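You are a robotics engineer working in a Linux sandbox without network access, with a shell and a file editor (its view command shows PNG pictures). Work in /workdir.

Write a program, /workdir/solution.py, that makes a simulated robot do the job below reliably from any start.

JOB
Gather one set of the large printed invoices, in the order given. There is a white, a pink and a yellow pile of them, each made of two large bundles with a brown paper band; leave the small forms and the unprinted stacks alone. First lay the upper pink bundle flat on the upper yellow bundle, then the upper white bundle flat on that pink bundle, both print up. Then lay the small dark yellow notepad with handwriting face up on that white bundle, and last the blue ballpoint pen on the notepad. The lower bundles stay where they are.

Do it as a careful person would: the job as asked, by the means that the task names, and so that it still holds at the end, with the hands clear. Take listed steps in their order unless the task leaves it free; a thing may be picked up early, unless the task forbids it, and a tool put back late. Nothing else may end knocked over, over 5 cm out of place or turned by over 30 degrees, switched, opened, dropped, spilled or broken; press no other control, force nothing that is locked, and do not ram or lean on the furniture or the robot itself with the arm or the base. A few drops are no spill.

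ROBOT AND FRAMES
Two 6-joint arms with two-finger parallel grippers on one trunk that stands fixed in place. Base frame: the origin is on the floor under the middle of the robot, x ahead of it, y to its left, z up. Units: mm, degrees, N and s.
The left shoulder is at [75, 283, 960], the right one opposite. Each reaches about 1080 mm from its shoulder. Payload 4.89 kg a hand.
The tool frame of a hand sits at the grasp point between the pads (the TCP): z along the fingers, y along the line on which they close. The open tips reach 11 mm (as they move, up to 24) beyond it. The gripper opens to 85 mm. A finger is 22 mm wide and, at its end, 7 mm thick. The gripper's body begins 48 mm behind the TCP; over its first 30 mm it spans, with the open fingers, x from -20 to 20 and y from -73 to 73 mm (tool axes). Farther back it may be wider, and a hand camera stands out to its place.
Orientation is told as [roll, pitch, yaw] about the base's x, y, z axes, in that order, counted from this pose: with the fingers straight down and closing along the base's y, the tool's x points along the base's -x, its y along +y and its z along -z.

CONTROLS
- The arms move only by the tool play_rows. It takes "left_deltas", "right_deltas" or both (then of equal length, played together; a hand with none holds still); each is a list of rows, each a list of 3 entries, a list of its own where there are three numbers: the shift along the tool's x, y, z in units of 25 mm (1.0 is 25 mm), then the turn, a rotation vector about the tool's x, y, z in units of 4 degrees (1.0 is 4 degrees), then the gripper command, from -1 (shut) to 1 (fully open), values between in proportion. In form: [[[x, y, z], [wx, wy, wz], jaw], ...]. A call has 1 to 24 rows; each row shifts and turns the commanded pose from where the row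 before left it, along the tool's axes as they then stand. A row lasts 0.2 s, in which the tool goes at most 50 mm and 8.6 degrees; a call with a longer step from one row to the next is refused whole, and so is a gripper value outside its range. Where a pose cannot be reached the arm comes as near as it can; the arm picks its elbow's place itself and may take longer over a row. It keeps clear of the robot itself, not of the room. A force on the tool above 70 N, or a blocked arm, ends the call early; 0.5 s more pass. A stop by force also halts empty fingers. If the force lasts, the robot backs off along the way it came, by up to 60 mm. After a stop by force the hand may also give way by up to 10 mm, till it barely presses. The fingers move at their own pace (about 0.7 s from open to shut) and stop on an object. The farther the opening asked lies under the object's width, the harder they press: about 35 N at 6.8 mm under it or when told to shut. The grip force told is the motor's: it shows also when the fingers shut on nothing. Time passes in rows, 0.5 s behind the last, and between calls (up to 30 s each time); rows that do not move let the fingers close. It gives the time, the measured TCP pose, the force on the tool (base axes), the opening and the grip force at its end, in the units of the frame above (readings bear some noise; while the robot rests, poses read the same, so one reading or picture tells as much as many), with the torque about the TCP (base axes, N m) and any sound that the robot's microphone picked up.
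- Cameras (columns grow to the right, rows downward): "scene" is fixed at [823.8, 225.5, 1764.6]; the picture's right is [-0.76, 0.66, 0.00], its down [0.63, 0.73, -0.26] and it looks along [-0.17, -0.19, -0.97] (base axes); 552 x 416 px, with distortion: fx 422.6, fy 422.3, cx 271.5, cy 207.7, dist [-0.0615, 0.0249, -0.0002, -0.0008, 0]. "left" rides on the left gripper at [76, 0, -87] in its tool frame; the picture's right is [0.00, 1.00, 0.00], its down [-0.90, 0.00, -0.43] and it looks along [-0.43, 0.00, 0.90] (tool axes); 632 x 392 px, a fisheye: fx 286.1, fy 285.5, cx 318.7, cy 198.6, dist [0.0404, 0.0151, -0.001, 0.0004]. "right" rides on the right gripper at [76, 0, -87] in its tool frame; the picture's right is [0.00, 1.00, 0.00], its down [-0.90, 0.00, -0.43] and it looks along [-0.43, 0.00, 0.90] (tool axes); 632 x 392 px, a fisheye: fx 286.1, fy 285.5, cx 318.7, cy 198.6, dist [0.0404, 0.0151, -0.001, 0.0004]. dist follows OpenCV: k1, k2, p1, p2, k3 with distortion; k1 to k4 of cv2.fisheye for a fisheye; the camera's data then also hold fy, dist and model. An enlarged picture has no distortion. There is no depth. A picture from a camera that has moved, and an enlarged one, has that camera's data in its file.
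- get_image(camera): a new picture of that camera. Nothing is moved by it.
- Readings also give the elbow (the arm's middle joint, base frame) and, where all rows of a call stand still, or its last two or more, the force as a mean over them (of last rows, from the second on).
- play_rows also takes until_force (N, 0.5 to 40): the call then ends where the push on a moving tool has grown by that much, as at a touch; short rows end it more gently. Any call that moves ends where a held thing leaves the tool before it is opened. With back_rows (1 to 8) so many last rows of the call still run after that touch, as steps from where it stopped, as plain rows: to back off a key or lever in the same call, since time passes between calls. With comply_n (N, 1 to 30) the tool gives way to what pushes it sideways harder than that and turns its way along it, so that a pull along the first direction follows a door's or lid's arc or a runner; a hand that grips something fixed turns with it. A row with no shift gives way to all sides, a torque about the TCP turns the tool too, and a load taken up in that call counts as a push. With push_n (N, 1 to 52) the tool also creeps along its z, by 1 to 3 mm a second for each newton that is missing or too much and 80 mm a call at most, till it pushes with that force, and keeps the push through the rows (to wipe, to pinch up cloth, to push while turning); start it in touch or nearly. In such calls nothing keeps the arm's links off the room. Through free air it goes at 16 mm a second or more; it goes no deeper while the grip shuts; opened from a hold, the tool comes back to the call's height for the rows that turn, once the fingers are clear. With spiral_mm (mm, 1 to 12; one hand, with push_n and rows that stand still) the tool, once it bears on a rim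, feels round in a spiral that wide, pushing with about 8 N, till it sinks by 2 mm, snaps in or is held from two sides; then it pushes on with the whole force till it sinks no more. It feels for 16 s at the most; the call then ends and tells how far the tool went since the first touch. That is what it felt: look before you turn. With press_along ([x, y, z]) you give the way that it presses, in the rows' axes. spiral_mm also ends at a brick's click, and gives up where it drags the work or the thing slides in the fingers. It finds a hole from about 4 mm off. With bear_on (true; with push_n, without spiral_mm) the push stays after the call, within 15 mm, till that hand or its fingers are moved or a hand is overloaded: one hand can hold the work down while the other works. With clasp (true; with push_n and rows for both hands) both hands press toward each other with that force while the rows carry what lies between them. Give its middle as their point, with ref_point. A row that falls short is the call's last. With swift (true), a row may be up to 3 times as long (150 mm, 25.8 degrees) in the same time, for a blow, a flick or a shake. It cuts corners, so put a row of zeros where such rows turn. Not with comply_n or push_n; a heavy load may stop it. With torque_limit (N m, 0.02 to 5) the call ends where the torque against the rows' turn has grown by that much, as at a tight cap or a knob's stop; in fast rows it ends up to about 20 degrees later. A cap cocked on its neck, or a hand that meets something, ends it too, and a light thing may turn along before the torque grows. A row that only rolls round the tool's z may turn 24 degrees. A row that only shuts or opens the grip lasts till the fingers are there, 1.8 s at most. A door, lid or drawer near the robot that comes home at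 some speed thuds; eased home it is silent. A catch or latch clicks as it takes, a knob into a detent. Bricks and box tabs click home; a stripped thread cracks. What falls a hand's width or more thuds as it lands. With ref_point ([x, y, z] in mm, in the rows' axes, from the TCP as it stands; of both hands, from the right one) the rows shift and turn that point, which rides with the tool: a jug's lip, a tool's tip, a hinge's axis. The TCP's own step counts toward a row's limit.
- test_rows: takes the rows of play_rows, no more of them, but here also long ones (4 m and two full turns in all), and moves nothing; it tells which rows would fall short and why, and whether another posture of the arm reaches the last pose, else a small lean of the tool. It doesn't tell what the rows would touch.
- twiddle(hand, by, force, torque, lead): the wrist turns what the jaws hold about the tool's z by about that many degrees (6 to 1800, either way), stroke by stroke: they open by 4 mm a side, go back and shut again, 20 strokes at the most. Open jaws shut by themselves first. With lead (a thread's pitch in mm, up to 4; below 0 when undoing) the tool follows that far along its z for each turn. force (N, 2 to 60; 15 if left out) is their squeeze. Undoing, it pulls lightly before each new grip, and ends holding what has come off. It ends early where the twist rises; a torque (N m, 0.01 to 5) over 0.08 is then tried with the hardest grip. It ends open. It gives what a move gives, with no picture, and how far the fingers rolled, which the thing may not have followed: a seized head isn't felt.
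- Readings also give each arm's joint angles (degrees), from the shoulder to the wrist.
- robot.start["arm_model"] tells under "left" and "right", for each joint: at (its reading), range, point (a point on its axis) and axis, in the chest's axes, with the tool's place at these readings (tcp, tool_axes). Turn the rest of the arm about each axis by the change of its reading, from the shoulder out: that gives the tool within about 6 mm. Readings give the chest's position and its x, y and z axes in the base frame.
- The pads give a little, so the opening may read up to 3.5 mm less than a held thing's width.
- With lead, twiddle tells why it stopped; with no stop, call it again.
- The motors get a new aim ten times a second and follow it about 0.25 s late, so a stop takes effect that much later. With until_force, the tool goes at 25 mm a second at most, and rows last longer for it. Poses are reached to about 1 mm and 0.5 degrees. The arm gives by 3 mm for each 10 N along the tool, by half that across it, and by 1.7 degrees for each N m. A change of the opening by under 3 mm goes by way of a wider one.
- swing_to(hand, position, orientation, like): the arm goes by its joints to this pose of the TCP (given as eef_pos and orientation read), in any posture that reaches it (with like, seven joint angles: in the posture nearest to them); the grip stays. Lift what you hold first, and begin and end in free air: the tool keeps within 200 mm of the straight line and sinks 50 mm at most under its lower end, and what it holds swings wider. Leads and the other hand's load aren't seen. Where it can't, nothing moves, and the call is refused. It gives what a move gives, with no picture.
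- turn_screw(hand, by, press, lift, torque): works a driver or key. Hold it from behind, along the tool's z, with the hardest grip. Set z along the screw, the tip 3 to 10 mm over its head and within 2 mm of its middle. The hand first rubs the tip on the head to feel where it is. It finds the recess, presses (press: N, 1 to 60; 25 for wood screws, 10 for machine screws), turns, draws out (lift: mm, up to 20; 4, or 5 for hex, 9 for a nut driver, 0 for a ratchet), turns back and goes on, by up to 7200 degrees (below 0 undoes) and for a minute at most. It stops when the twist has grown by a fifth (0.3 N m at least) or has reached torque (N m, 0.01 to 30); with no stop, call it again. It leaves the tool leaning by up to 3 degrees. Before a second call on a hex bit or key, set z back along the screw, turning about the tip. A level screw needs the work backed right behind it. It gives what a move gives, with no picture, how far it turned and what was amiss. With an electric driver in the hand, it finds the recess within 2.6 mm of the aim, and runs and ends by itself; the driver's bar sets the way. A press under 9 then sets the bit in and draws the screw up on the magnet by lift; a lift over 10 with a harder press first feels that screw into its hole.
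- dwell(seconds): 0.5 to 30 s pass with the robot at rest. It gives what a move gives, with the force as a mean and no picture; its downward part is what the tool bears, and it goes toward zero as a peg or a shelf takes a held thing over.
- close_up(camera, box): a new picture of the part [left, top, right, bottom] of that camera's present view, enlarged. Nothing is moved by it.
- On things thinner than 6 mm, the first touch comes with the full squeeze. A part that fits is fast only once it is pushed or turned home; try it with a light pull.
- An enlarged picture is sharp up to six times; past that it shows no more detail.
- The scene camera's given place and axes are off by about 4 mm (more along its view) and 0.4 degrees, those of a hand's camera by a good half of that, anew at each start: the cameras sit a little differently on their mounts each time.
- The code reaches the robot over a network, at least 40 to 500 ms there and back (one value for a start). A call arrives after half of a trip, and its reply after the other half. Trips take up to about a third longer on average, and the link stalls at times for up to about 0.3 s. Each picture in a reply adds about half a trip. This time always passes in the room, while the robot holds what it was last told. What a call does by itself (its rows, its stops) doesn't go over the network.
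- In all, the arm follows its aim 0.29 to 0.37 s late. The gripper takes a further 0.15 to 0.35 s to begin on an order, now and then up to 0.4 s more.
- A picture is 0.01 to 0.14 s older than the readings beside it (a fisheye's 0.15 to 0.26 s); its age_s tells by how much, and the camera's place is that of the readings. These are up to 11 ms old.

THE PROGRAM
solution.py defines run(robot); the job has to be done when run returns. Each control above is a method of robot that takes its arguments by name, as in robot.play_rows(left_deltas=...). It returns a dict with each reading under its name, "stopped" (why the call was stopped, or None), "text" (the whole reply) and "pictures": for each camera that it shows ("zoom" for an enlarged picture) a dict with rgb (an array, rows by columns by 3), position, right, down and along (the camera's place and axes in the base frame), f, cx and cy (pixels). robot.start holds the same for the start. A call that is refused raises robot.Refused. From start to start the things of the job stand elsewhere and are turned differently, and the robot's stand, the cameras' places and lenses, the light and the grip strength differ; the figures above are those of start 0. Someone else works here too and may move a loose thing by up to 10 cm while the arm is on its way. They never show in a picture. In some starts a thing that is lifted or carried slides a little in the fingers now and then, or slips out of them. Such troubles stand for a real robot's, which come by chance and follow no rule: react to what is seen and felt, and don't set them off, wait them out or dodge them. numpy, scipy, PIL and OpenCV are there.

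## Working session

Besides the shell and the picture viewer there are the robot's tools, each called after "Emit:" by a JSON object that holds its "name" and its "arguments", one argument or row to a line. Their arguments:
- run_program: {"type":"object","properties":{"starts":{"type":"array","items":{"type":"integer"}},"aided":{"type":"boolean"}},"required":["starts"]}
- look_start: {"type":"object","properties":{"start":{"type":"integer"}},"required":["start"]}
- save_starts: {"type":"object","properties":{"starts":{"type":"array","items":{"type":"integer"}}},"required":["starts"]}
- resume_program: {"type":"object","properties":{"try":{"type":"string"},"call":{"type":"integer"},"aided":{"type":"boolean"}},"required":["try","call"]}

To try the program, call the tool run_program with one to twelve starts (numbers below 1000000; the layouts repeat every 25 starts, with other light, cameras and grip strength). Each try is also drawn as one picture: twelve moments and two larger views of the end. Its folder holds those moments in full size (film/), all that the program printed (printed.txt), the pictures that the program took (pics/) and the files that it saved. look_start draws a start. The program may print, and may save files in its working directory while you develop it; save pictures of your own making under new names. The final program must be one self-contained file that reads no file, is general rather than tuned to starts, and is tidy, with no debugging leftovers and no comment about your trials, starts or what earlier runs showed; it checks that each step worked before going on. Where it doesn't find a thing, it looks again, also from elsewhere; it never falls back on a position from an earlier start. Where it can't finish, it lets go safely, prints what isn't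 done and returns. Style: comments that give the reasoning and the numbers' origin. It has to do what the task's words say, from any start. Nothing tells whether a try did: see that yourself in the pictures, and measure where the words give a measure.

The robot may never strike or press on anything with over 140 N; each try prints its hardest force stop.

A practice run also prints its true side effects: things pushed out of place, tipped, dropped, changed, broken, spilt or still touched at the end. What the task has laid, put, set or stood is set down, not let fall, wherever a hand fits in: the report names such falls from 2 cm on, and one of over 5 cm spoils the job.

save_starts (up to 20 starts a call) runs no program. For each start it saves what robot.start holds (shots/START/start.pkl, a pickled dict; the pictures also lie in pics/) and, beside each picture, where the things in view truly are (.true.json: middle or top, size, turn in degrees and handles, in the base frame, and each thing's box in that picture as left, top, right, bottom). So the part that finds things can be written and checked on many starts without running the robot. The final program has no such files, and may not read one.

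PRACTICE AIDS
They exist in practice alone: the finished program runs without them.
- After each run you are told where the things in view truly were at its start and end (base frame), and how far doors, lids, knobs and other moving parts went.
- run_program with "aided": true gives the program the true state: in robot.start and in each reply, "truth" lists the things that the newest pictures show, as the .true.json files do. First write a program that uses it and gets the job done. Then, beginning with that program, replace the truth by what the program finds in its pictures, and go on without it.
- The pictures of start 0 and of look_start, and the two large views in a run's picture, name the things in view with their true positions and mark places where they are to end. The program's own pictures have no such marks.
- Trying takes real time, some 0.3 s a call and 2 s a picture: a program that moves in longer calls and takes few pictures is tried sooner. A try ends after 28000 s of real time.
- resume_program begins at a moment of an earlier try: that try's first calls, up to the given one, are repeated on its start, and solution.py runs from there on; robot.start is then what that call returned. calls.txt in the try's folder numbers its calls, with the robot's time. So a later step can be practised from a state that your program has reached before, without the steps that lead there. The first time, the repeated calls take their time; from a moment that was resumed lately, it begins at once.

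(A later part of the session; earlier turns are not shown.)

Emit:
{"name": "run_program", "arguments": {
  "starts": [179,180,182,184,200,202,207,208]
}}

```text
start 179: the program ran to its end; ended at 504 s after 192 calls; force stops 0; side effects: none; picture: runs/043_start179/film.png
truly, at the start (base frame, mm): banded pink invoice bundle 01257 middle [696.0, -37.0, 777.0], turned -89.0 degrees; banded yellow invoice bundle 01257 middle [688.0, -313.0, 777.0], turned -96.0 degrees; banded white invoice bundle 01257 middle [702.0, 191.0, 778.0], turned -90.0 degrees; yellow notepad middle [925.0, 1.0, 842.0], turned -90.0 degrees; blue ballpoint pen middle [936.0, 151.0, 766.0], turned -8.0 degrees; banded yellow invoice bundle 01401 middle [689.0, -312.0, 766.0], turned -96.0 degrees; banded white invoice bundle 01401 middle [700.0, 190.0, 766.0], turned -90.0 degrees; gathered invoice stack middle [705.0, -568.0, 784.0], turned -96.0 degrees; face-down pink sheet 01248 middle [712.0, -574.0, 793.0], its own corners [[563.0, -668.0, 793.0], [583.0, -453.0, 793.0], [861.0, -480.0, 793.0], [840.0, -695.0, 793.0]], 100% lying open; gathered invoice stack middle [698.0, -562.0, 768.0], turned -97.0 degrees; face-down yellow sheet 01249 middle [716.0, -597.0, 794.0], its own corners [[556.0, -671.0, 794.0], [604.0, -461.0, 793.0], [876.0, -523.0, 793.0], [827.0, -734.0, 792.0]], 100% lying open; face-down pink sheet 01249 middle [703.0, -603.0, 794.0], its own corners [[543.0, -677.0, 794.0], [591.0, -467.0, 794.0], [863.0, -529.0, 794.0], [814.0, -740.0, 792.0]], 100% lying open; banded pink invoice bundle 01401 middle [697.0, -36.0, 766.0], turned -89.0 degrees; face-down white sheet 01249 middle [718.0, -630.0, 793.0], its own corners [[563.0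, -715.0, 793.0], [597.0, -502.0, 793.0], [873.0, -545.0, 793.0], [839.0, -759.0, 791.0]], 100% lying open; face-down white sheet 01250 middle [720.0, -668.0, 794.0], its own corners [[558.0, -739.0, 793.0], [611.0, -530.0, 794.0], [881.0, -597.0, 793.0], [829.0, -807.0, 789.0]], 100% lying open; face-down yellow sheet 01250 middle [720.0, -669.0, 794.0], its own corners [[559.0, -740.0, 793.0], [611.0, -531.0, 795.0], [882.0, -598.0, 794.0], [830.0, -808.0, 790.0]], 100% lying open
truly, at the end (base frame, mm): banded pink invoice bundle 01257 middle [689.0, -311.0, 788.0], turned -94.0 degrees; banded yellow invoice bundle 01257 middle [689.0, -313.0, 777.0], turned -96.0 degrees; banded white invoice bundle 01257 middle [686.0, -311.0, 800.0], turned -94.0 degrees; yellow notepad middle [679.0, -311.0, 809.0], turned -94.0 degrees; blue ballpoint pen middle [679.0, -313.0, 817.0], turned -94.0 degrees; blank white slip stack middle [672.0, -759.0, 776.0], turned -98.0 degrees; face-down pink sheet 01249 middle [703.0, -603.0, 794.0], its own corners [[543.0, -677.0, 794.0], [591.0, -467.0, 794.0], [863.0, -529.0, 794.0], [814.0, -740.0, 792.0]], 100% lying open; topmost face-down pink sheet 01250 middle [721.0, -670.0, 794.0], its own corners [[559.0, -741.0, 793.0], [612.0, -532.0, 795.0], [882.0, -599.0, 794.0], [830.0, -809.0, 790.0]], 100% lying open; face-down yellow sheet 01250 middle [720.0, -669.0, 794.0], its own corners [[559.0, -740.0, 793.0], [611.0, -531.0, 795.0], [882.0, -598.0, 794.0], [830.0, -808.0, 790.0]], 100% lying open; face-down white sheet 01250 middle [720.0, -668.0, 794.0], its own corners [[558.0, -739.0, 793.0], [611.0, -530.0, 794.0], [881.0, -597.0, 793.0], [829.0, -807.0, 789.0]], 100% lying open; face-down white sheet 01249 middle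 [718.0, -630.0, 793.0], its own corners [[563.0, -715.0, 793.0], [597.0, -502.0, 793.0], [873.0, -545.0, 793.0], [839.0, -759.0, 791.0]], 100% lying open; black rag middle [610.0, -878.0, 772.0], its own corners [[540.0, -925.0, 763.0], [681.0, -921.0, 764.0], [672.0, -830.0, 761.0], [537.0, -839.0, 757.0]], 66% lying open; face-down yellow sheet 01249 middle [716.0, -597.0, 794.0], its own corners [[556.0, -671.0, 794.0], [604.0, -461.0, 793.0], [876.0, -523.0, 793.0], [827.0, -734.0, 792.0]], 100% lying open; banded white invoice bundle 01401 middle [700.0, 190.0, 766.0], turned -90.0 degrees; face-down pink sheet 01248 middle [712.0, -574.0, 793.0], its own corners [[563.0, -668.0, 793.0], [583.0, -453.0, 793.0], [861.0, -480.0, 793.0], [840.0, -695.0, 793.0]], 100% lying open; gathered invoice stack middle [705.0, -568.0, 784.0], turned -96.0 degrees
The set is gathered.

start 180: the program ran to its end; ended at 510 s after 207 calls; force stops 0; side effects: none; picture: runs/043_start180/film.png
truly, at the start (base frame, mm): banded pink invoice bundle 01257 middle [696.0, 13.0, 777.0], turned -89.0 degrees; banded yellow invoice bundle 01257 middle [688.0, -263.0, 777.0], turned -96.0 degrees; banded white invoice bundle 01257 middle [702.0, 241.0, 778.0], turned -90.0 degrees; yellow notepad middle [925.0, 51.0, 842.0], turned -90.0 degrees; blue ballpoint pen middle [943.0, 213.0, 766.0], turned -3.0 degrees; banded yellow invoice bundle 01401 middle [689.0, -262.0, 766.0], turned -96.0 degrees; face-down pink sheet 01248 middle [712.0, -524.0, 793.0], its own corners [[563.0, -618.0, 793.0], [583.0, -403.0, 793.0], [861.0, -430.0, 793.0], [840.0, -645.0, 793.0]], 100% lying open; gathered invoice stack middle [705.0, -518.0, 784.0], turned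 -96.0 degrees; banded white invoice bundle 01401 middle [700.0, 240.0, 766.0], turned -90.0 degrees; gathered invoice stack middle [698.0, -512.0, 768.0], turned -97.0 degrees; face-down yellow sheet 01249 middle [716.0, -547.0, 794.0], its own corners [[556.0, -621.0, 794.0], [604.0, -411.0, 793.0], [876.0, -473.0, 793.0], [827.0, -684.0, 792.0]], 100% lying open; face-down pink sheet 01249 middle [703.0, -553.0, 794.0], its own corners [[543.0, -627.0, 794.0], [591.0, -417.0, 794.0], [863.0, -479.0, 794.0], [814.0, -690.0, 792.0]], 100% lying open; face-down white sheet 01249 middle [718.0, -580.0, 793.0], its own corners [[563.0, -665.0, 793.0], [597.0, -452.0, 793.0], [873.0, -495.0, 793.0], [839.0, -709.0, 791.0]], 100% lying open; banded pink invoice bundle 01401 middle [698.0, 14.0, 766.0], turned -89.0 degrees; face-down white sheet 01250 middle [720.0, -618.0, 794.0], its own corners [[558.0, -689.0, 793.0], [611.0, -480.0, 794.0], [881.0, -547.0, 793.0], [829.0, -757.0, 789.0]], 100% lying open; face-down yellow sheet 01250 middle [720.0, -619.0, 794.0], its own corners [[559.0, -690.0, 793.0], [611.0, -481.0, 795.0], [882.0, -548.0, 794.0], [830.0, -758.0, 790.0]], 100% lying open
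truly, at the end (base frame, mm): banded pink invoice bundle 01257 middle [690.0, -262.0, 788.0], turned -96.0 degrees; banded yellow invoice bundle 01257 middle [689.0, -263.0, 777.0], turned -95.0 degrees; banded white invoice bundle 01257 middle [691.0, -261.0, 800.0], turned -96.0 degrees; yellow notepad middle [684.0, -260.0, 809.0], turned -95.0 degrees; blue ballpoint pen middle [687.0, -262.0, 817.0], turned -95.0 degrees; blank white slip stack middle [672.0, -709.0, 776.0], turned -98.0 degrees; black rag middle [610.0, -828.0, 772.0], its own corners [[540.0, -875.0, 763.0], [681.0, -871.0, 764.0], [672.0, -780.0, 761.0], [537.0, -789.0, 757.0]], 66% lying open; banded white invoice bundle 01401 middle [700.0, 240.0, 766.0], turned -90.0 degrees; topmost face-down pink sheet 01250 middle [721.0, -620.0, 794.0], its own corners [[559.0, -691.0, 793.0], [612.0, -482.0, 795.0], [882.0, -549.0, 794.0], [830.0, -759.0, 790.0]], 100% lying open; face-down yellow sheet 01250 middle [720.0, -619.0, 794.0], its own corners [[559.0, -690.0, 793.0], [611.0, -481.0, 795.0], [882.0, -548.0, 794.0], [830.0, -758.0, 790.0]], 100% lying open; face-down white sheet 01250 middle [720.0, -618.0, 794.0], its own corners [[558.0, -689.0, 793.0], [611.0, -480.0, 794.0], [881.0, -547.0, 793.0], [829.0, -757.0, 789.0]], 100% lying open; face-down pink sheet 01249 middle [703.0, -553.0, 794.0], its own corners [[543.0, -627.0, 794.0], [591.0, -417.0, 794.0], [863.0, -479.0, 794.0], [814.0, -690.0, 792.0]], 100% lying open; face-down white sheet 01249 middle [718.0, -580.0, 793.0], its own corners [[563.0, -665.0, 793.0], [597.0, -452.0, 793.0], [873.0, -495.0, 793.0], [839.0, -709.0, 791.0]], 100% lying open; face-down yellow sheet 01249 middle [716.0, -547.0, 794.0], its own corners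 [[556.0, -621.0, 794.0], [604.0, -411.0, 793.0], [876.0, -473.0, 793.0], [827.0, -684.0, 792.0]], 100% lying open; red rag middle [578.0, -933.0, 770.0], its own corners [[564.0, -862.0, 762.0], [569.0, -1004.0, 762.0], [598.0, -999.0, 765.0], [596.0, -867.0, 766.0]], 68% lying open; face-down pink sheet 01248 middle [712.0, -524.0, 793.0], its own corners [[563.0, -618.0, 793.0], [583.0, -403.0, 793.0], [861.0, -430.0, 793.0], [840.0, -645.0, 793.0]], 100% lying open
The set is gathered.

start 182: the program ran to its end; ended at 471 s after 207 calls; force stops 0; side effects: none; picture: runs/043_start182/film.png
truly, at the start (base frame, mm): banded pink invoice bundle 01257 middle [746.0, -37.0, 777.0], turned -88.0 degrees; banded yellow invoice bundle 01257 middle [738.0, -313.0, 777.0], turned -95.0 degrees; banded white invoice bundle 01257 middle [752.0, 191.0, 778.0], turned -90.0 degrees; yellow notepad middle [975.0, 1.0, 842.0], turned -90.0 degrees; blue ballpoint pen middle [974.0, 134.0, 766.0], turned -180.0 degrees; banded white invoice bundle 01401 middle [750.0, 190.0, 766.0], turned -90.0 degrees; banded yellow invoice bundle 01401 middle [739.0, -312.0, 766.0], turned -96.0 degrees; banded pink invoice bundle 01401 middle [747.0, -36.0, 766.0], turned -88.0 degrees
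truly, at the end (base frame, mm): banded pink invoice bundle 01257 middle [740.0, -312.0, 788.0], turned -95.0 degrees; banded yellow invoice bundle 01257 middle [739.0, -313.0, 777.0], turned -95.0 degrees; banded white invoice bundle 01257 middle [740.0, -311.0, 800.0], turned -95.0 degrees; yellow notepad middle [734.0, -314.0, 809.0], turned -95.0 degrees; blue ballpoint pen middle [739.0, -318.0, 817.0], turned -86.0 degrees; blank white slip stack middle [722.0, -759.0, 776.0], turned -98.0 degrees; black rag middle [660.0, -878.0, 772.0], its own corners [[591.0, -925.0, 763.0], [731.0, -920.0, 764.0], [722.0, -830.0, 761.0], [587.0, -839.0, 757.0]], 66% lying open; face-down pink sheet 01249 middle [753.0, -603.0, 794.0], its own corners [[593.0, -677.0, 794.0], [641.0, -466.0, 794.0], [913.0, -529.0, 794.0], [865.0, -740.0, 792.0]], 100% lying open; face-down white sheet 01250 middle [770.0, -668.0, 794.0], its own corners [[609.0, -739.0, 793.0], [661.0, -529.0, 794.0], [931.0, -597.0, 793.0], [879.0, -806.0, 789.0]], 100% lying open; face-down yellow sheet 01250 middle [771.0, -669.0, 794.0], its own corners [[609.0, -740.0, 793.0], [661.0, -530.0, 795.0], [932.0, -598.0, 794.0], [880.0, -807.0, 790.0]], 100% lying open; topmost face-down pink sheet 01250 middle [771.0, -670.0, 794.0], its own corners [[610.0, -741.0, 793.0], [662.0, -531.0, 795.0], [932.0, -599.0, 794.0], [880.0, -808.0, 790.0]], 100% lying open; banded white invoice bundle 01401 middle [750.0, 190.0, 766.0], turned -90.0 degrees; face-down white sheet 01249 middle [768.0, -630.0, 793.0], its own corners [[613.0, -715.0, 793.0], [647.0, -502.0, 793.0], [923.0, -545.0, 793.0], [889.0, -758.0, 791.0]], 100% lying open; face-down yellow sheet 01249 middle [766.0, -597.0, 794.0], its own corners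 [[606.0, -671.0, 794.0], [654.0, -460.0, 793.0], [926.0, -523.0, 793.0], [878.0, -734.0, 792.0]], 100% lying open; face-down pink sheet 01248 middle [762.0, -574.0, 793.0], its own corners [[613.0, -668.0, 793.0], [633.0, -453.0, 793.0], [911.0, -480.0, 793.0], [891.0, -695.0, 793.0]], 100% lying open; gathered invoice stack middle [755.0, -568.0, 784.0], turned -95.0 degrees
The set is gathered.

start 184: the program ran to its end; ended at 483 s after 202 calls; force stops 0; side effects: none; picture: runs/043_start184/film.png
truly, at the start (base frame, mm): banded pink invoice bundle 01257 middle [696.0, 13.0, 777.0], turned -89.0 degrees; banded yellow invoice bundle 01257 middle [688.0, -263.0, 777.0], turned -96.0 degrees; banded white invoice bundle 01257 middle [702.0, 241.0, 778.0], turned -90.0 degrees; yellow notepad middle [925.0, 51.0, 842.0], turned -90.0 degrees; blue ballpoint pen middle [927.0, 184.0, 766.0], turned 178.0 degrees; banded yellow invoice bundle 01401 middle [689.0, -262.0, 766.0], turned -96.0 degrees; banded white invoice bundle 01401 middle [700.0, 240.0, 766.0], turned -90.0 degrees; banded pink invoice bundle 01401 middle [698.0, 14.0, 766.0], turned -89.0 degrees; small clear cup middle [922.0, 262.0, 778.0], turned -90.0 degrees; gathered invoice stack middle [705.0, -518.0, 784.0], turned -96.0 degrees; face-down pink sheet 01248 middle [712.0, -524.0, 793.0], its own corners [[563.0, -618.0, 793.0], [583.0, -403.0, 793.0], [861.0, -430.0, 793.0], [840.0, -645.0, 793.0]], 100% lying open; gathered invoice stack middle [698.0, -512.0, 768.0], turned -97.0 degrees; face-down yellow sheet 01249 middle [716.0, -547.0, 794.0], its own corners [[556.0, -621.0, 794.0], [604.0, -411.0, 793.0], [876.0, -473.0, 793.0], [827.0,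 -684.0, 792.0]], 100% lying open; face-down pink sheet 01249 middle [703.0, -553.0, 794.0], its own corners [[543.0, -627.0, 794.0], [591.0, -417.0, 794.0], [863.0, -479.0, 794.0], [814.0, -690.0, 792.0]], 100% lying open; grey card box lid middle [998.0, -94.0, 809.0], turned -91.0 degrees; face-down white sheet 01249 middle [718.0, -580.0, 793.0], its own corners [[563.0, -665.0, 793.0], [597.0, -452.0, 793.0], [873.0, -495.0, 793.0], [839.0, -709.0, 791.0]], 100% lying open
truly, at the end (base frame, mm): banded pink invoice bundle 01257 middle [690.0, -263.0, 788.0], turned -96.0 degrees; banded yellow invoice bundle 01257 middle [689.0, -263.0, 777.0], turned -95.0 degrees; banded white invoice bundle 01257 middle [690.0, -261.0, 800.0], turned -96.0 degrees; yellow notepad middle [685.0, -261.0, 809.0], turned -96.0 degrees; blue ballpoint pen middle [692.0, -260.0, 816.0], turned 84.0 degrees; blank white slip stack middle [672.0, -709.0, 776.0], turned -98.0 degrees; black rag middle [610.0, -828.0, 772.0], its own corners [[540.0, -875.0, 763.0], [681.0, -871.0, 764.0], [672.0, -780.0, 761.0], [537.0, -789.0, 757.0]], 66% lying open; banded white invoice bundle 01401 middle [700.0, 240.0, 766.0], turned -90.0 degrees; topmost face-down pink sheet 01250 middle [721.0, -620.0, 794.0], its own corners [[559.0, -691.0, 793.0], [612.0, -482.0, 795.0], [882.0, -549.0, 794.0], [830.0, -759.0, 790.0]], 100% lying open; face-down yellow sheet 01250 middle [720.0, -619.0, 794.0], its own corners [[559.0, -690.0, 793.0], [611.0, -481.0, 795.0], [882.0, -548.0, 794.0], [830.0, -758.0, 790.0]], 100% lying open; face-down white sheet 01250 middle [720.0, -618.0, 794.0], its own corners [[558.0, -689.0, 793.0], [611.0, -480.0, 794.0], [881.0, -547.0, 793.0], [829.0, -757.0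, 789.0]], 100% lying open; face-down pink sheet 01249 middle [703.0, -553.0, 794.0], its own corners [[543.0, -627.0, 794.0], [591.0, -417.0, 794.0], [863.0, -479.0, 794.0], [814.0, -690.0, 792.0]], 100% lying open; face-down white sheet 01249 middle [718.0, -580.0, 793.0], its own corners [[563.0, -665.0, 793.0], [597.0, -452.0, 793.0], [873.0, -495.0, 793.0], [839.0, -709.0, 791.0]], 100% lying open; face-down yellow sheet 01249 middle [716.0, -547.0, 794.0], its own corners [[556.0, -621.0, 794.0], [604.0, -411.0, 793.0], [876.0, -473.0, 793.0], [827.0, -684.0, 792.0]], 100% lying open; red rag middle [578.0, -933.0, 770.0], its own corners [[564.0, -862.0, 762.0], [569.0, -1004.0, 762.0], [598.0, -999.0, 765.0], [596.0, -867.0, 766.0]], 68% lying open; face-down pink sheet 01248 middle [712.0, -524.0, 793.0], its own corners [[563.0, -618.0, 793.0], [583.0, -403.0, 793.0], [861.0, -430.0, 793.0], [840.0, -645.0, 793.0]], 100% lying open
The set is gathered.

start 200: the program ran to its end; ended at 438 s after 198 calls; force stops 0; side effects: none; picture: runs/043_start200/film.png
truly, at the start (base frame, mm): banded pink invoice bundle 01257 middle [696.0, 13.0, 777.0], turned -89.0 degrees; banded yellow invoice bundle 01257 middle [688.0, -263.0, 777.0], turned -96.0 degrees; banded white invoice bundle 01257 middle [702.0, 241.0, 778.0], turned -90.0 degrees; yellow notepad middle [925.0, 51.0, 842.0], turned -90.0 degrees; blue ballpoint pen middle [877.0, 245.0, 766.0], turned -85.0 degrees; banded white invoice bundle 01401 middle [700.0, 240.0, 766.0], turned -90.0 degrees; banded yellow invoice bundle 01401 middle [689.0, -262.0, 766.0], turned -96.0 degrees; small clear cup middle [922.0, 262.0, 778.0], turned -90.0 degrees; face-down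 pink sheet 01248 middle [712.0, -524.0, 793.0], its own corners [[563.0, -618.0, 793.0], [583.0, -403.0, 793.0], [861.0, -430.0, 793.0], [840.0, -645.0, 793.0]], 100% lying open; gathered invoice stack middle [705.0, -518.0, 784.0], turned -96.0 degrees; gathered invoice stack middle [698.0, -512.0, 768.0], turned -97.0 degrees; face-down yellow sheet 01249 middle [716.0, -547.0, 794.0], its own corners [[556.0, -621.0, 794.0], [604.0, -411.0, 793.0], [876.0, -473.0, 793.0], [827.0, -684.0, 792.0]], 100% lying open; face-down pink sheet 01249 middle [703.0, -553.0, 794.0], its own corners [[543.0, -627.0, 794.0], [591.0, -417.0, 794.0], [863.0, -479.0, 794.0], [814.0, -690.0, 792.0]], 100% lying open; banded pink invoice bundle 01401 middle [698.0, 14.0, 766.0], turned -89.0 degrees; face-down white sheet 01249 middle [718.0, -580.0, 793.0], its own corners [[563.0, -665.0, 793.0], [597.0, -452.0, 793.0], [873.0, -495.0, 793.0], [839.0, -709.0, 791.0]], 100% lying open; green rag middle [1006.0, 430.0, 776.0], its own corners [[907.0, 569.0, 763.0], [915.0, 296.0, 761.0], [1113.0, 316.0, 761.0], [1106.0, 559.0, 761.0]], 56% lying open
truly, at the end (base frame, mm): banded pink invoice bundle 01257 middle [689.0, -262.0, 788.0], turned -96.0 degrees; banded yellow invoice bundle 01257 middle [689.0, -263.0, 777.0], turned -96.0 degrees; banded white invoice bundle 01257 middle [690.0, -260.0, 800.0], turned -96.0 degrees; yellow notepad middle [957.0, -21.0, 842.0], turned -88.0 degrees; blue ballpoint pen middle [877.0, 245.0, 766.0], turned -85.0 degrees; banded yellow invoice bundle 01401 middle [689.0, -262.0, 766.0], turned -95.0 degrees; face-down pink sheet 01248 middle [712.0, -524.0, 793.0], its own corners [[563.0, -618.0, 793.0], [583.0, -403.0, 793.0], [861.0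, -430.0, 793.0], [840.0, -645.0, 793.0]], 100% lying open; gathered invoice stack middle [705.0, -518.0, 784.0], turned -96.0 degrees; face-down pink sheet 01249 middle [703.0, -553.0, 794.0], its own corners [[543.0, -627.0, 794.0], [591.0, -417.0, 794.0], [863.0, -479.0, 794.0], [814.0, -690.0, 792.0]], 100% lying open; gathered invoice stack middle [698.0, -512.0, 768.0], turned -97.0 degrees; face-down yellow sheet 01249 middle [716.0, -547.0, 794.0], its own corners [[556.0, -621.0, 794.0], [604.0, -411.0, 793.0], [876.0, -473.0, 793.0], [827.0, -684.0, 792.0]], 100% lying open; face-down white sheet 01249 middle [718.0, -580.0, 793.0], its own corners [[563.0, -665.0, 793.0], [597.0, -452.0, 793.0], [873.0, -495.0, 793.0], [839.0, -709.0, 791.0]], 100% lying open; face-down white sheet 01250 middle [720.0, -618.0, 794.0], its own corners [[558.0, -689.0, 793.0], [611.0, -480.0, 794.0], [881.0, -547.0, 793.0], [829.0, -757.0, 789.0]], 100% lying open; face-down yellow sheet 01250 middle [720.0, -619.0, 794.0], its own corners [[559.0, -690.0, 793.0], [611.0, -481.0, 795.0], [882.0, -548.0, 794.0], [830.0, -758.0, 790.0]], 100% lying open; topmost face-down pink sheet 01250 middle [721.0, -620.0, 794.0], its own corners [[559.0, -691.0, 793.0], [612.0, -482.0, 795.0], [882.0, -549.0, 794.0], [830.0, -759.0, 790.0]], 100% lying open
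the fingers did not meet the notepad
the fingers did not meet the notepad
the fingers did not meet the notepad
the fingers did not meet the notepad
the fingers did not meet the notepad
the fingers did not meet the notepad
the fingers did not meet the notepad
the fingers did not meet the notepad
the fingers did not meet the notepad
the fingers did not meet the notepad
Stopped: no success in 10 attempts. Not done: notepad on white bundle; pen on notepad

start 202: the program ran to its end; ended at 552 s after 235 calls; force stops 0; side effects: none; picture: runs/043_start202/film.png
truly, at the start (base frame, mm): banded pink invoice bundle 01257 middle [646.0, -37.0, 777.0], turned -89.0 degrees; banded yellow invoice bundle 01257 middle [638.0, -313.0, 777.0], turned -96.0 degrees; banded white invoice bundle 01257 middle [652.0, 191.0, 778.0], turned -90.0 degrees; yellow notepad middle [875.0, 1.0, 842.0], turned -90.0 degrees; blue ballpoint pen middle [879.0, 136.0, 766.0], turned 1.0 degrees; banded white invoice bundle 01401 middle [650.0, 190.0, 766.0], turned -90.0 degrees; banded yellow invoice bundle 01401 middle [639.0, -312.0, 766.0], turned -96.0 degrees; banded pink invoice bundle 01401 middle [647.0, -36.0, 766.0], turned -89.0 degrees; small clear cup middle [872.0, 212.0, 778.0], turned -90.0 degrees
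truly, at the end (base frame, mm): banded pink invoice bundle 01257 middle [640.0, -314.0, 788.0], turned -96.0 degrees; banded yellow invoice bundle 01257 middle [639.0, -313.0, 777.0], turned -95.0 degrees; banded white invoice bundle 01257 middle [639.0, -312.0, 800.0], turned -97.0 degrees; yellow notepad middle [639.0, -313.0, 809.0], turned -97.0 degrees; blue ballpoint pen middle [637.0, -306.0, 817.0], turned 83.0 degrees; banded yellow invoice bundle 01401 middle [639.0, -312.0, 766.0], turned -95.0 degrees; face-down pink sheet 01248 middle [662.0, -574.0, 793.0], its own corners [[513.0, -668.0, 793.0], [533.0, -453.0, 793.0], [811.0, -480.0, 793.0], [790.0, -695.0, 793.0]], 100% lying open; gathered invoice stack middle [655.0, -568.0, 784.0], turned -96.0 degrees; gathered invoice stack middle [648.0, -562.0, 768.0], turned -97.0 degrees; face-down yellow sheet 01249 middle [666.0, -597.0, 794.0], its own corners [[506.0, -671.0, 794.0], [554.0, -461.0, 793.0], [826.0, -523.0, 793.0], [777.0, -734.0, 792.0]], 100% lying open; face-down pink sheet 01249 middle [653.0, -603.0, 794.0], its own corners [[493.0, -677.0, 794.0], [541.0, -467.0, 794.0], [813.0, -529.0, 794.0], [764.0, -740.0, 792.0]], 100% lying open; face-down white sheet 01249 middle [668.0, -630.0, 793.0], its own corners [[513.0, -715.0, 793.0], [547.0, -502.0, 793.0], [823.0, -545.0, 793.0], [789.0, -759.0, 791.0]], 100% lying open
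the left hand did not get to [664. -61. 861.] (stopped in row 15 (left hand): the held thing left the tool; the commanded pose is now the measured one)
The set is gathered.

start 207: the program ran to its end; ended at 462 s after 203 calls; force stops 0; side effects: none; picture: runs/043_start207/film.png
truly, at the start (base frame, mm): banded pink invoice bundle 01257 middle [746.0, -37.0, 777.0], turned -89.0 degrees; banded yellow invoice bundle 01257 middle [738.0, -313.0, 777.0], turned -96.0 degrees; banded white invoice bundle 01257 middle [752.0, 191.0, 778.0], turned -90.0 degrees; yellow notepad middle [975.0, 1.0, 842.0], turned -90.0 degrees; blue ballpoint pen middle [975.0, 134.0, 766.0], turned -180.0 degrees; banded yellow invoice bundle 01401 middle [739.0, -312.0, 766.0], turned -96.0 degrees; banded white invoice bundle 01401 middle [750.0, 190.0, 766.0], turned -90.0 degrees; banded pink invoice bundle 01401 middle [747.0, -36.0, 766.0], turned -89.0 degrees; gathered invoice stack middle [755.0, -568.0, 784.0], turned -96.0 degrees; gathered invoice stack middle [748.0, -562.0, 768.0], turned -97.0 degrees; face-down pink sheet 01248 middle [762.0, -574.0, 793.0], its own corners [[613.0, -668.0, 793.0], [633.0, -453.0, 793.0], [911.0, -480.0, 793.0], [890.0, -695.0, 793.0]], 100% lying open; small clear cup middle [972.0, 212.0, 778.0], turned -90.0 degrees
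truly, at the end (base frame, mm): banded pink invoice bundle 01257 middle [740.0, -313.0, 788.0], turned -96.0 degrees; banded yellow invoice bundle 01257 middle [739.0, -313.0, 777.0], turned -95.0 degrees; banded white invoice bundle 01257 middle [740.0, -314.0, 800.0], turned -95.0 degrees; yellow notepad middle [733.0, -315.0, 809.0], turned -94.0 degrees; blue ballpoint pen middle [734.0, -316.0, 816.0], turned -84.0 degrees; blank white slip stack middle [722.0, -759.0, 776.0], turned -98.0 degrees; black rag middle [660.0, -878.0, 772.0], its own corners [[590.0, -925.0, 763.0], [731.0, -921.0, 764.0], [722.0, -830.0, 761.0], [587.0, -839.0, 757.0]], 66% lying open; face-down pink sheet 01249 middle [753.0, -603.0, 794.0], its own corners [[593.0, -677.0, 794.0], [641.0, -467.0, 794.0], [913.0, -529.0, 794.0], [864.0, -740.0, 792.0]], 100% lying open; banded white invoice bundle 01401 middle [750.0, 190.0, 766.0], turned -90.0 degrees; face-down white sheet 01250 middle [770.0, -668.0, 794.0], its own corners [[608.0, -739.0, 793.0], [661.0, -530.0, 794.0], [931.0, -597.0, 793.0], [879.0, -807.0, 789.0]], 100% lying open; face-down yellow sheet 01250 middle [770.0, -669.0, 794.0], its own corners [[609.0, -740.0, 793.0], [661.0, -531.0, 795.0], [932.0, -598.0, 794.0], [880.0, -808.0, 790.0]], 100% lying open; topmost face-down pink sheet 01250 middle [771.0, -670.0, 794.0], its own corners [[609.0, -741.0, 793.0], [662.0, -532.0, 795.0], [932.0, -599.0, 794.0], [880.0, -809.0, 790.0]], 100% lying open; face-down white sheet 01249 middle [768.0, -630.0, 793.0], its own corners [[613.0, -715.0, 793.0], [647.0, -502.0, 793.0], [923.0, -545.0, 793.0], [889.0, -759.0, 791.0]], 100% lying open; face-down yellow sheet 01249 middle [766.0, -597.0, 794.0], its own corners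 [[606.0, -671.0, 794.0], [654.0, -461.0, 793.0], [926.0, -523.0, 793.0], [877.0, -734.0, 792.0]], 100% lying open; face-down pink sheet 01248 middle [762.0, -574.0, 793.0], its own corners [[613.0, -668.0, 793.0], [633.0, -453.0, 793.0], [911.0, -480.0, 793.0], [890.0, -695.0, 793.0]], 100% lying open; gathered invoice stack middle [755.0, -568.0, 784.0], turned -96.0 degrees
The set is gathered.

start 208: the program ran to its end; ended at 552 s after 226 calls; force stops 0; side effects: none; picture: runs/043_start208/film.png
truly, at the start (base frame, mm): banded pink invoice bundle 01257 middle [746.0, 13.0, 777.0], turned -89.0 degrees; banded yellow invoice bundle 01257 middle [738.0, -263.0, 777.0], turned -96.0 degrees; banded white invoice bundle 01257 middle [752.0, 241.0, 778.0], turned -90.0 degrees; yellow notepad middle [975.0, 51.0, 842.0], turned -90.0 degrees; blue ballpoint pen middle [923.0, 256.0, 766.0], turned -90.0 degrees; banded white invoice bundle 01401 middle [750.0, 240.0, 766.0], turned -90.0 degrees; banded yellow invoice bundle 01401 middle [739.0, -262.0, 766.0], turned -96.0 degrees; small clear cup middle [972.0, 262.0, 778.0], turned -90.0 degrees; banded pink invoice bundle 01401 middle [748.0, 14.0, 766.0], turned -89.0 degrees; green rag middle [1056.0, 430.0, 776.0], its own corners [[957.0, 569.0, 763.0], [965.0, 296.0, 761.0], [1163.0, 316.0, 761.0], [1156.0, 559.0, 761.0]], 56% lying open
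truly, at the end (base frame, mm): banded pink invoice bundle 01257 middle [740.0, -263.0, 788.0], turned -95.0 degrees; banded yellow invoice bundle 01257 middle [739.0, -263.0, 777.0], turned -96.0 degrees; banded white invoice bundle 01257 middle [739.0, -262.0, 800.0], turned -94.0 degrees; yellow notepad middle [729.0, -263.0, 809.0], turned -94.0 degrees; blue ballpoint pen middle [730.0, -267.0, 817.0], turned -94.0 degrees; black rag middle [660.0, -828.0, 772.0], its own corners [[590.0, -875.0, 763.0], [731.0, -871.0, 764.0], [722.0, -780.0, 761.0], [587.0, -789.0, 757.0]], 66% lying open; blank white slip stack middle [722.0, -709.0, 776.0], turned -98.0 degrees; banded white invoice bundle 01401 middle [750.0, 240.0, 766.0], turned -90.0 degrees; topmost face-down pink sheet 01250 middle [771.0, -620.0, 794.0], its own corners [[609.0, -691.0, 793.0], [662.0, -482.0, 795.0], [932.0, -549.0, 794.0], [880.0, -759.0, 790.0]], 100% lying open; face-down yellow sheet 01250 middle [770.0, -619.0, 794.0], its own corners [[609.0, -690.0, 793.0], [661.0, -481.0, 795.0], [932.0, -548.0, 794.0], [880.0, -758.0, 790.0]], 100% lying open; face-down white sheet 01250 middle [770.0, -618.0, 794.0], its own corners [[608.0, -689.0, 793.0], [661.0, -480.0, 794.0], [931.0, -547.0, 793.0], [879.0, -757.0, 789.0]], 100% lying open; face-down pink sheet 01249 middle [753.0, -553.0, 794.0], its own corners [[593.0, -627.0, 794.0], [641.0, -417.0, 794.0], [913.0, -479.0, 794.0], [864.0, -690.0, 792.0]], 100% lying open; red rag middle [628.0, -933.0, 770.0], its own corners [[614.0, -862.0, 762.0], [619.0, -1004.0, 762.0], [648.0, -999.0, 765.0], [646.0, -867.0, 766.0]], 68% lying open; face-down white sheet 01249 middle [768.0, -580.0, 793.0], its own corners [[613.0, -665.0, 793.0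], [647.0, -452.0, 793.0], [923.0, -495.0, 793.0], [889.0, -709.0, 791.0]], 100% lying open; face-down yellow sheet 01249 middle [766.0, -547.0, 794.0], its own corners [[606.0, -621.0, 794.0], [654.0, -411.0, 793.0], [926.0, -473.0, 793.0], [877.0, -684.0, 792.0]], 100% lying open
The set is gathered.
```

```bash
cd /workdir && grep -n 'notepad' runs/043_start200/log.txt | cut -c1-200 | head -70; grep -n 'feel' runs/043_start200/log.txt | tail -12 | cut -c1-200; ls runs/043_start200/pics | tail -30
```

```text
81:206     fit notepad 0.42 S([931.6  57.9 843. ] 0.3)
82:206     fit notepad 0.24 S([1027.5   94.8  800. ] 87.9)
83:206     fit notepad 0.18 S([942.2 -62.6 795. ] 14.1)
84:206 spot (, notepad, [780.   0. 800.], 600) -> None 
85:206     fit notepad 0.42 S([931.6  57.9 843. ] 0.3)
86:206     fit notepad 0.24 S([1027.5   94.8  800. ] 87.9)
87:206     fit notepad 0.18 S([942.2 -62.6 795. ] 14.1)
88:212     fit notepad 0.63 S([922.7  50.2 846. ] 0.0)
89:212     fit notepad 0.18 S([926.5 -40.6 847. ] 20.1)
90:212     fit notepad 0.48 S([968.9 -68.  876. ] -88.5)
91:212     fit notepad 0.30 S([942.8  69.2 893. ] -81.9)
92:212 spot (, notepad, [931.6  57.9 843. ], 190) -> S([922.7  50.2 846. ] 0.0) 
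97:212 support_of (notepad, S([922.7  50.2 846. ] 0.0)) -> (S([999.8  -0.1 840. ] 1.2), ) 
100:226     fit notepad 0.55 S([930.6 -30.1 877. ] 2.1)
101:226     fit notepad 0.40 S([970.9 -68.1 879. ] 87.9)
102:226     fit notepad 0.16 S([968.5  43.7 871. ] -63.9)
103:226     fit notepad 0.21 S([1008.1  160.2  832. ] -50.4)
104:226 spot (, notepad, [922.7  50.2 846. ], 190) -> S([930.6 -30.1 877. ] 2.1) 
105:229     fit notepad 0.60 S([930.  -39.1 882. ] 2.1)
106:229     fit notepad 0.25 S([969.4 -65.1 876. ] 75.9)
107:229     fit notepad 0.18 S([984.9 118.8 866. ] -51.3)
108:229     fit notepad 0.22 S([914.9   9.4 895. ] 20.1)
109:229 spot (, notepad, [930.6 -30.1 877. ], 130) -> S([930.  -39.1 882. ] 2.1) 
110:229 slide (notepad, S([922.7  50.2 846. ] 0.0), S([904.7  47.4 840. ] 1.2)) -> S([930.  -39.1 882. ] 2.1) 
114:229 support_of (notepad, S([930.  -39.1 882. ] 2.1)) -> (S([966.1   5.7 876. ] 1.8), ) 
116:238 slide (notepad, S([930.  -39.1 882. ] 2.1), S([873.5 -40.9 876. ] 1.8)) !! the fingers did not meet the notepad
117:238 slide_out (notepad, S([922.7  50.2 846. ] 0.0)) !! the fingers did not meet the notepad
118:238 PRINT the fingers did not meet the notepad
120:249     fit notepad 0.60 S([931.8 -32.4 882. ] 2.4)
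121:249     fit notepad 0.21 S([949.9 -45.7 896. ] 69.9)
122:249     fit notepad 0.18 S([960.8  39.6 888. ] -57.9)
123:249     fit notepad 0.42 S([968.   66.9 888. ] 87.9)
124:249 spot (, notepad, [930.  -39.1 882. ], 190) -> S([931.8 -32.4 882. ] 2.4) 
128:249 support_of (notepad, S([931.8 -32.4 882. ] 2.4)) -> (S([967.9  11.2 876. ] 1.5), ) 
130:259 slide (notepad, S([931.8 -32.4 882. ] 2.4), S([875.1 -33.9 876. ] 1.5)) !! the fingers did not meet the notepad
131:259 slide_out (notepad, S([931.8 -32.4 882. ] 2.4)) !! the fingers did not meet the notepad
132:259 PRINT the fingers did not meet the notepad
134:271     fit notepad 0.61 S([935.4 -43.6 885. ] 2.4)
135:271     fit notepad 0.20 S([985.7  93.2 885. ] -51.3)
136:271     fit notepad 0.25 S([975.3 -70.2 876. ] 75.9)
137:271     fit notepad 0.18 S([949.1 -20.1 898. ] 69.9)
138:271 spot (, notepad, [931.8 -32.4 882. ], 190) -> S([935.4 -43.6 885. ] 2.4) 
142:271 support_of (notepad, S([935.4 -43.6 885. ] 2.4)) -> (S([971.    1.2 879. ] 1.2), ) 
144:281 slide (notepad, S([935.4 -43.6 885. ] 2.4), S([878.  -44.8 879. ] 1.2)) !! the fingers did not meet the notepad
145:281 slide_out (notepad, S([935.4 -43.6 885. ] 2.4)) !! the fingers did not meet the notepad
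146:281 PRINT the fingers did not meet the notepad
148:293     fit notepad 0.60 S([929.5 -40.1 883. ] 2.4)
149:293     fit notepad 0.25 S([964. -65. 882.] 75.9)
150:293     fit notepad 0.19 S([965.2   5.4 898. ] -63.9)
151:293 spot (, notepad, [935.4 -43.6 885. ], 190) -> S([929.5 -40.1 883. ] 2.4) 
155:293 support_of (notepad, S([929.5 -40.1 883. ] 2.4)) -> (S([964.4   5.2 877. ] 2.1), ) 
157:302 slide (notepad, S([929.5 -40.1 883. ] 2.4), S([872.1 -42.3 877. ] 2.1)) !! the fingers did not meet the notepad
158:302 slide_out (notepad, S([929.5 -40.1 883. ] 2.4)) !! the fingers did not meet the notepad
159:302 PRINT the fingers did not meet the notepad
161:314     fit notepad 0.61 S([931.1 -31.4 883. ] 2.1)
162:314     fit notepad 0.24 S([964.5 -56.9 882. ] 75.9)
163:314     fit notepad 0.20 S([958.8  31.1 903. ] -63.9)
164:314     fit notepad 0.29 S([967.5  61.5 892. ] 81.9)
165:314 spot (, notepad, [929.5 -40.1 883. ], 190) -> S([931.1 -31.4 883. ] 2.1) 
169:314 support_of (notepad, S([931.1 -31.4 883. ] 2.1)) -> (S([967.2  12.3 877. ] 1.8), ) 
171:323 slide (notepad, S([931.1 -31.4 883. ] 2.1), S([874.6 -33.2 877. ] 1.8)) !! the fingers did not meet the notepad
172:323 slide_out (notepad, S([931.1 -31.4 883. ] 2.1)) !! the fingers did not meet the notepad
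173:323 PRINT the fingers did not meet the notepad
175:335     fit notepad 0.62 S([934.6 -43.7 886. ] 2.1)
176:335     fit notepad 0.24 S([959.8 -64.2 893. ] 73.2)
177:335     fit notepad 0.20 S([989.8 101.3 878. ] -51.3)
178:335     fit notepad 0.17 S([947.4 -19.3 901. ] 69.9)
179:335 spot (, notepad, [931.1 -31.4 883. ], 190) -> S([934.6 -43.7 886. ] 2.1) 
182:335 support_of (notepad, S([934.6 -43.7 886. ] 2.1)) -> (S([969.7   1.1 880. ] 1.2), ) 
184:345 slide (notepad, S([934.6 -43.7 886. ] 2.1), S([876.7 -44.9 880. ] 1.2)) !! the fingers did not meet the notepad
74:194 feel ([ 620.4 -252.8  793.5], 3.0) -> True right p[ 619.5 -251.9  816.3] F[0.8 1.3 0.3] M[0.01, 0.0, 0.03] w85.1
98:221 feel ([926.6  46.1 845.2], 3.0) -> True right p[926.3  44.3 868.3] F[0.9 0.8 1.4] M[0.03, 0.01, 0.01] w50.5
115:238 feel ([935.  -41.3 881.4], 3.0) -> False right p[934.5 -41.8 884.6] F[ 0.4  0.3 -0.6] M[0.01, 0.0, -0.01] w50.6
129:259 feel ([936.8 -34.6 881.4], 3.0) -> False right p[937.6 -33.3 883.4] F[ 0.3  1.2 -1. ] M[-0.02, 0.0, 0.0] w50.1
143:281 feel ([940.4 -45.6 884.4], 3.0) -> False right p[939.6 -45.6 886.9] F[-0.1  1.  -0.2] M[0.02, -0.01, -0.02] w50.5
156:302 feel ([934.5 -42.2 882.4], 3.0) -> False right p[935.2 -42.1 882.5] F[ 0.1 -0.6 -0.5] M[-0.02, 0.01, -0.01] w50.4
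170:323 feel ([936.1 -33.7 882.4], 3.0) -> False right p[937.3 -32.7 883.4] F[-0.2  0.   0.8] M[0.02, 0.04, 0.03] w50.6
183:345 feel ([939.6 -45.8 885.4], 3.0) -> False right p[941.3 -47.4 886.7] F[ 0.2 -0.6 -1.3] M[0.01, 0.01, 0.01] w50.5
197:366 feel ([934.2 -42.3 883.4], 3.0) -> False right p[933.8 -39.1 885.6] F[ 0.9 -0.9  0.5] M[0.0, 0.01, -0.02] w50.7
211:387 feel ([935.9 -34.2 882.4], 3.0) -> False right p[936.2 -34.6 883.1] F[ 0.8  0.6 -0.3] M[0.02, 0.01, 0.01] w50.6
224:409 feel ([939.2 -46.4 885.4], 3.0) -> False right p[939.4 -46.8 883.7] F[-0.1  0.4 -1.3] M[-0.02, -0.03, 0.01] w50.4
237:430 feel ([934.3 -42.2 883.4], 3.0) -> False right p[931.9 -41.  883.6] F[ 0.1 -0.1 -0.8] M[0.02, 0.02, -0.02] w50.5
122_right.json
122_right.png
126_scene.json
126_scene.png
128_right.json
128_right.png
133_right.json
133_right.png
136_right.json
136_right.png
138_right.json
138_right.png
149_right.json
149_right.png
159_right.json
159_right.png
170_right.json
170_right.png
180_right.json
180_right.png
190_right.json
190_right.png
200_right.json
200_right.png
210_right.json
210_right.png
220_right.json
220_right.png
230_right.json
230_right.png
```

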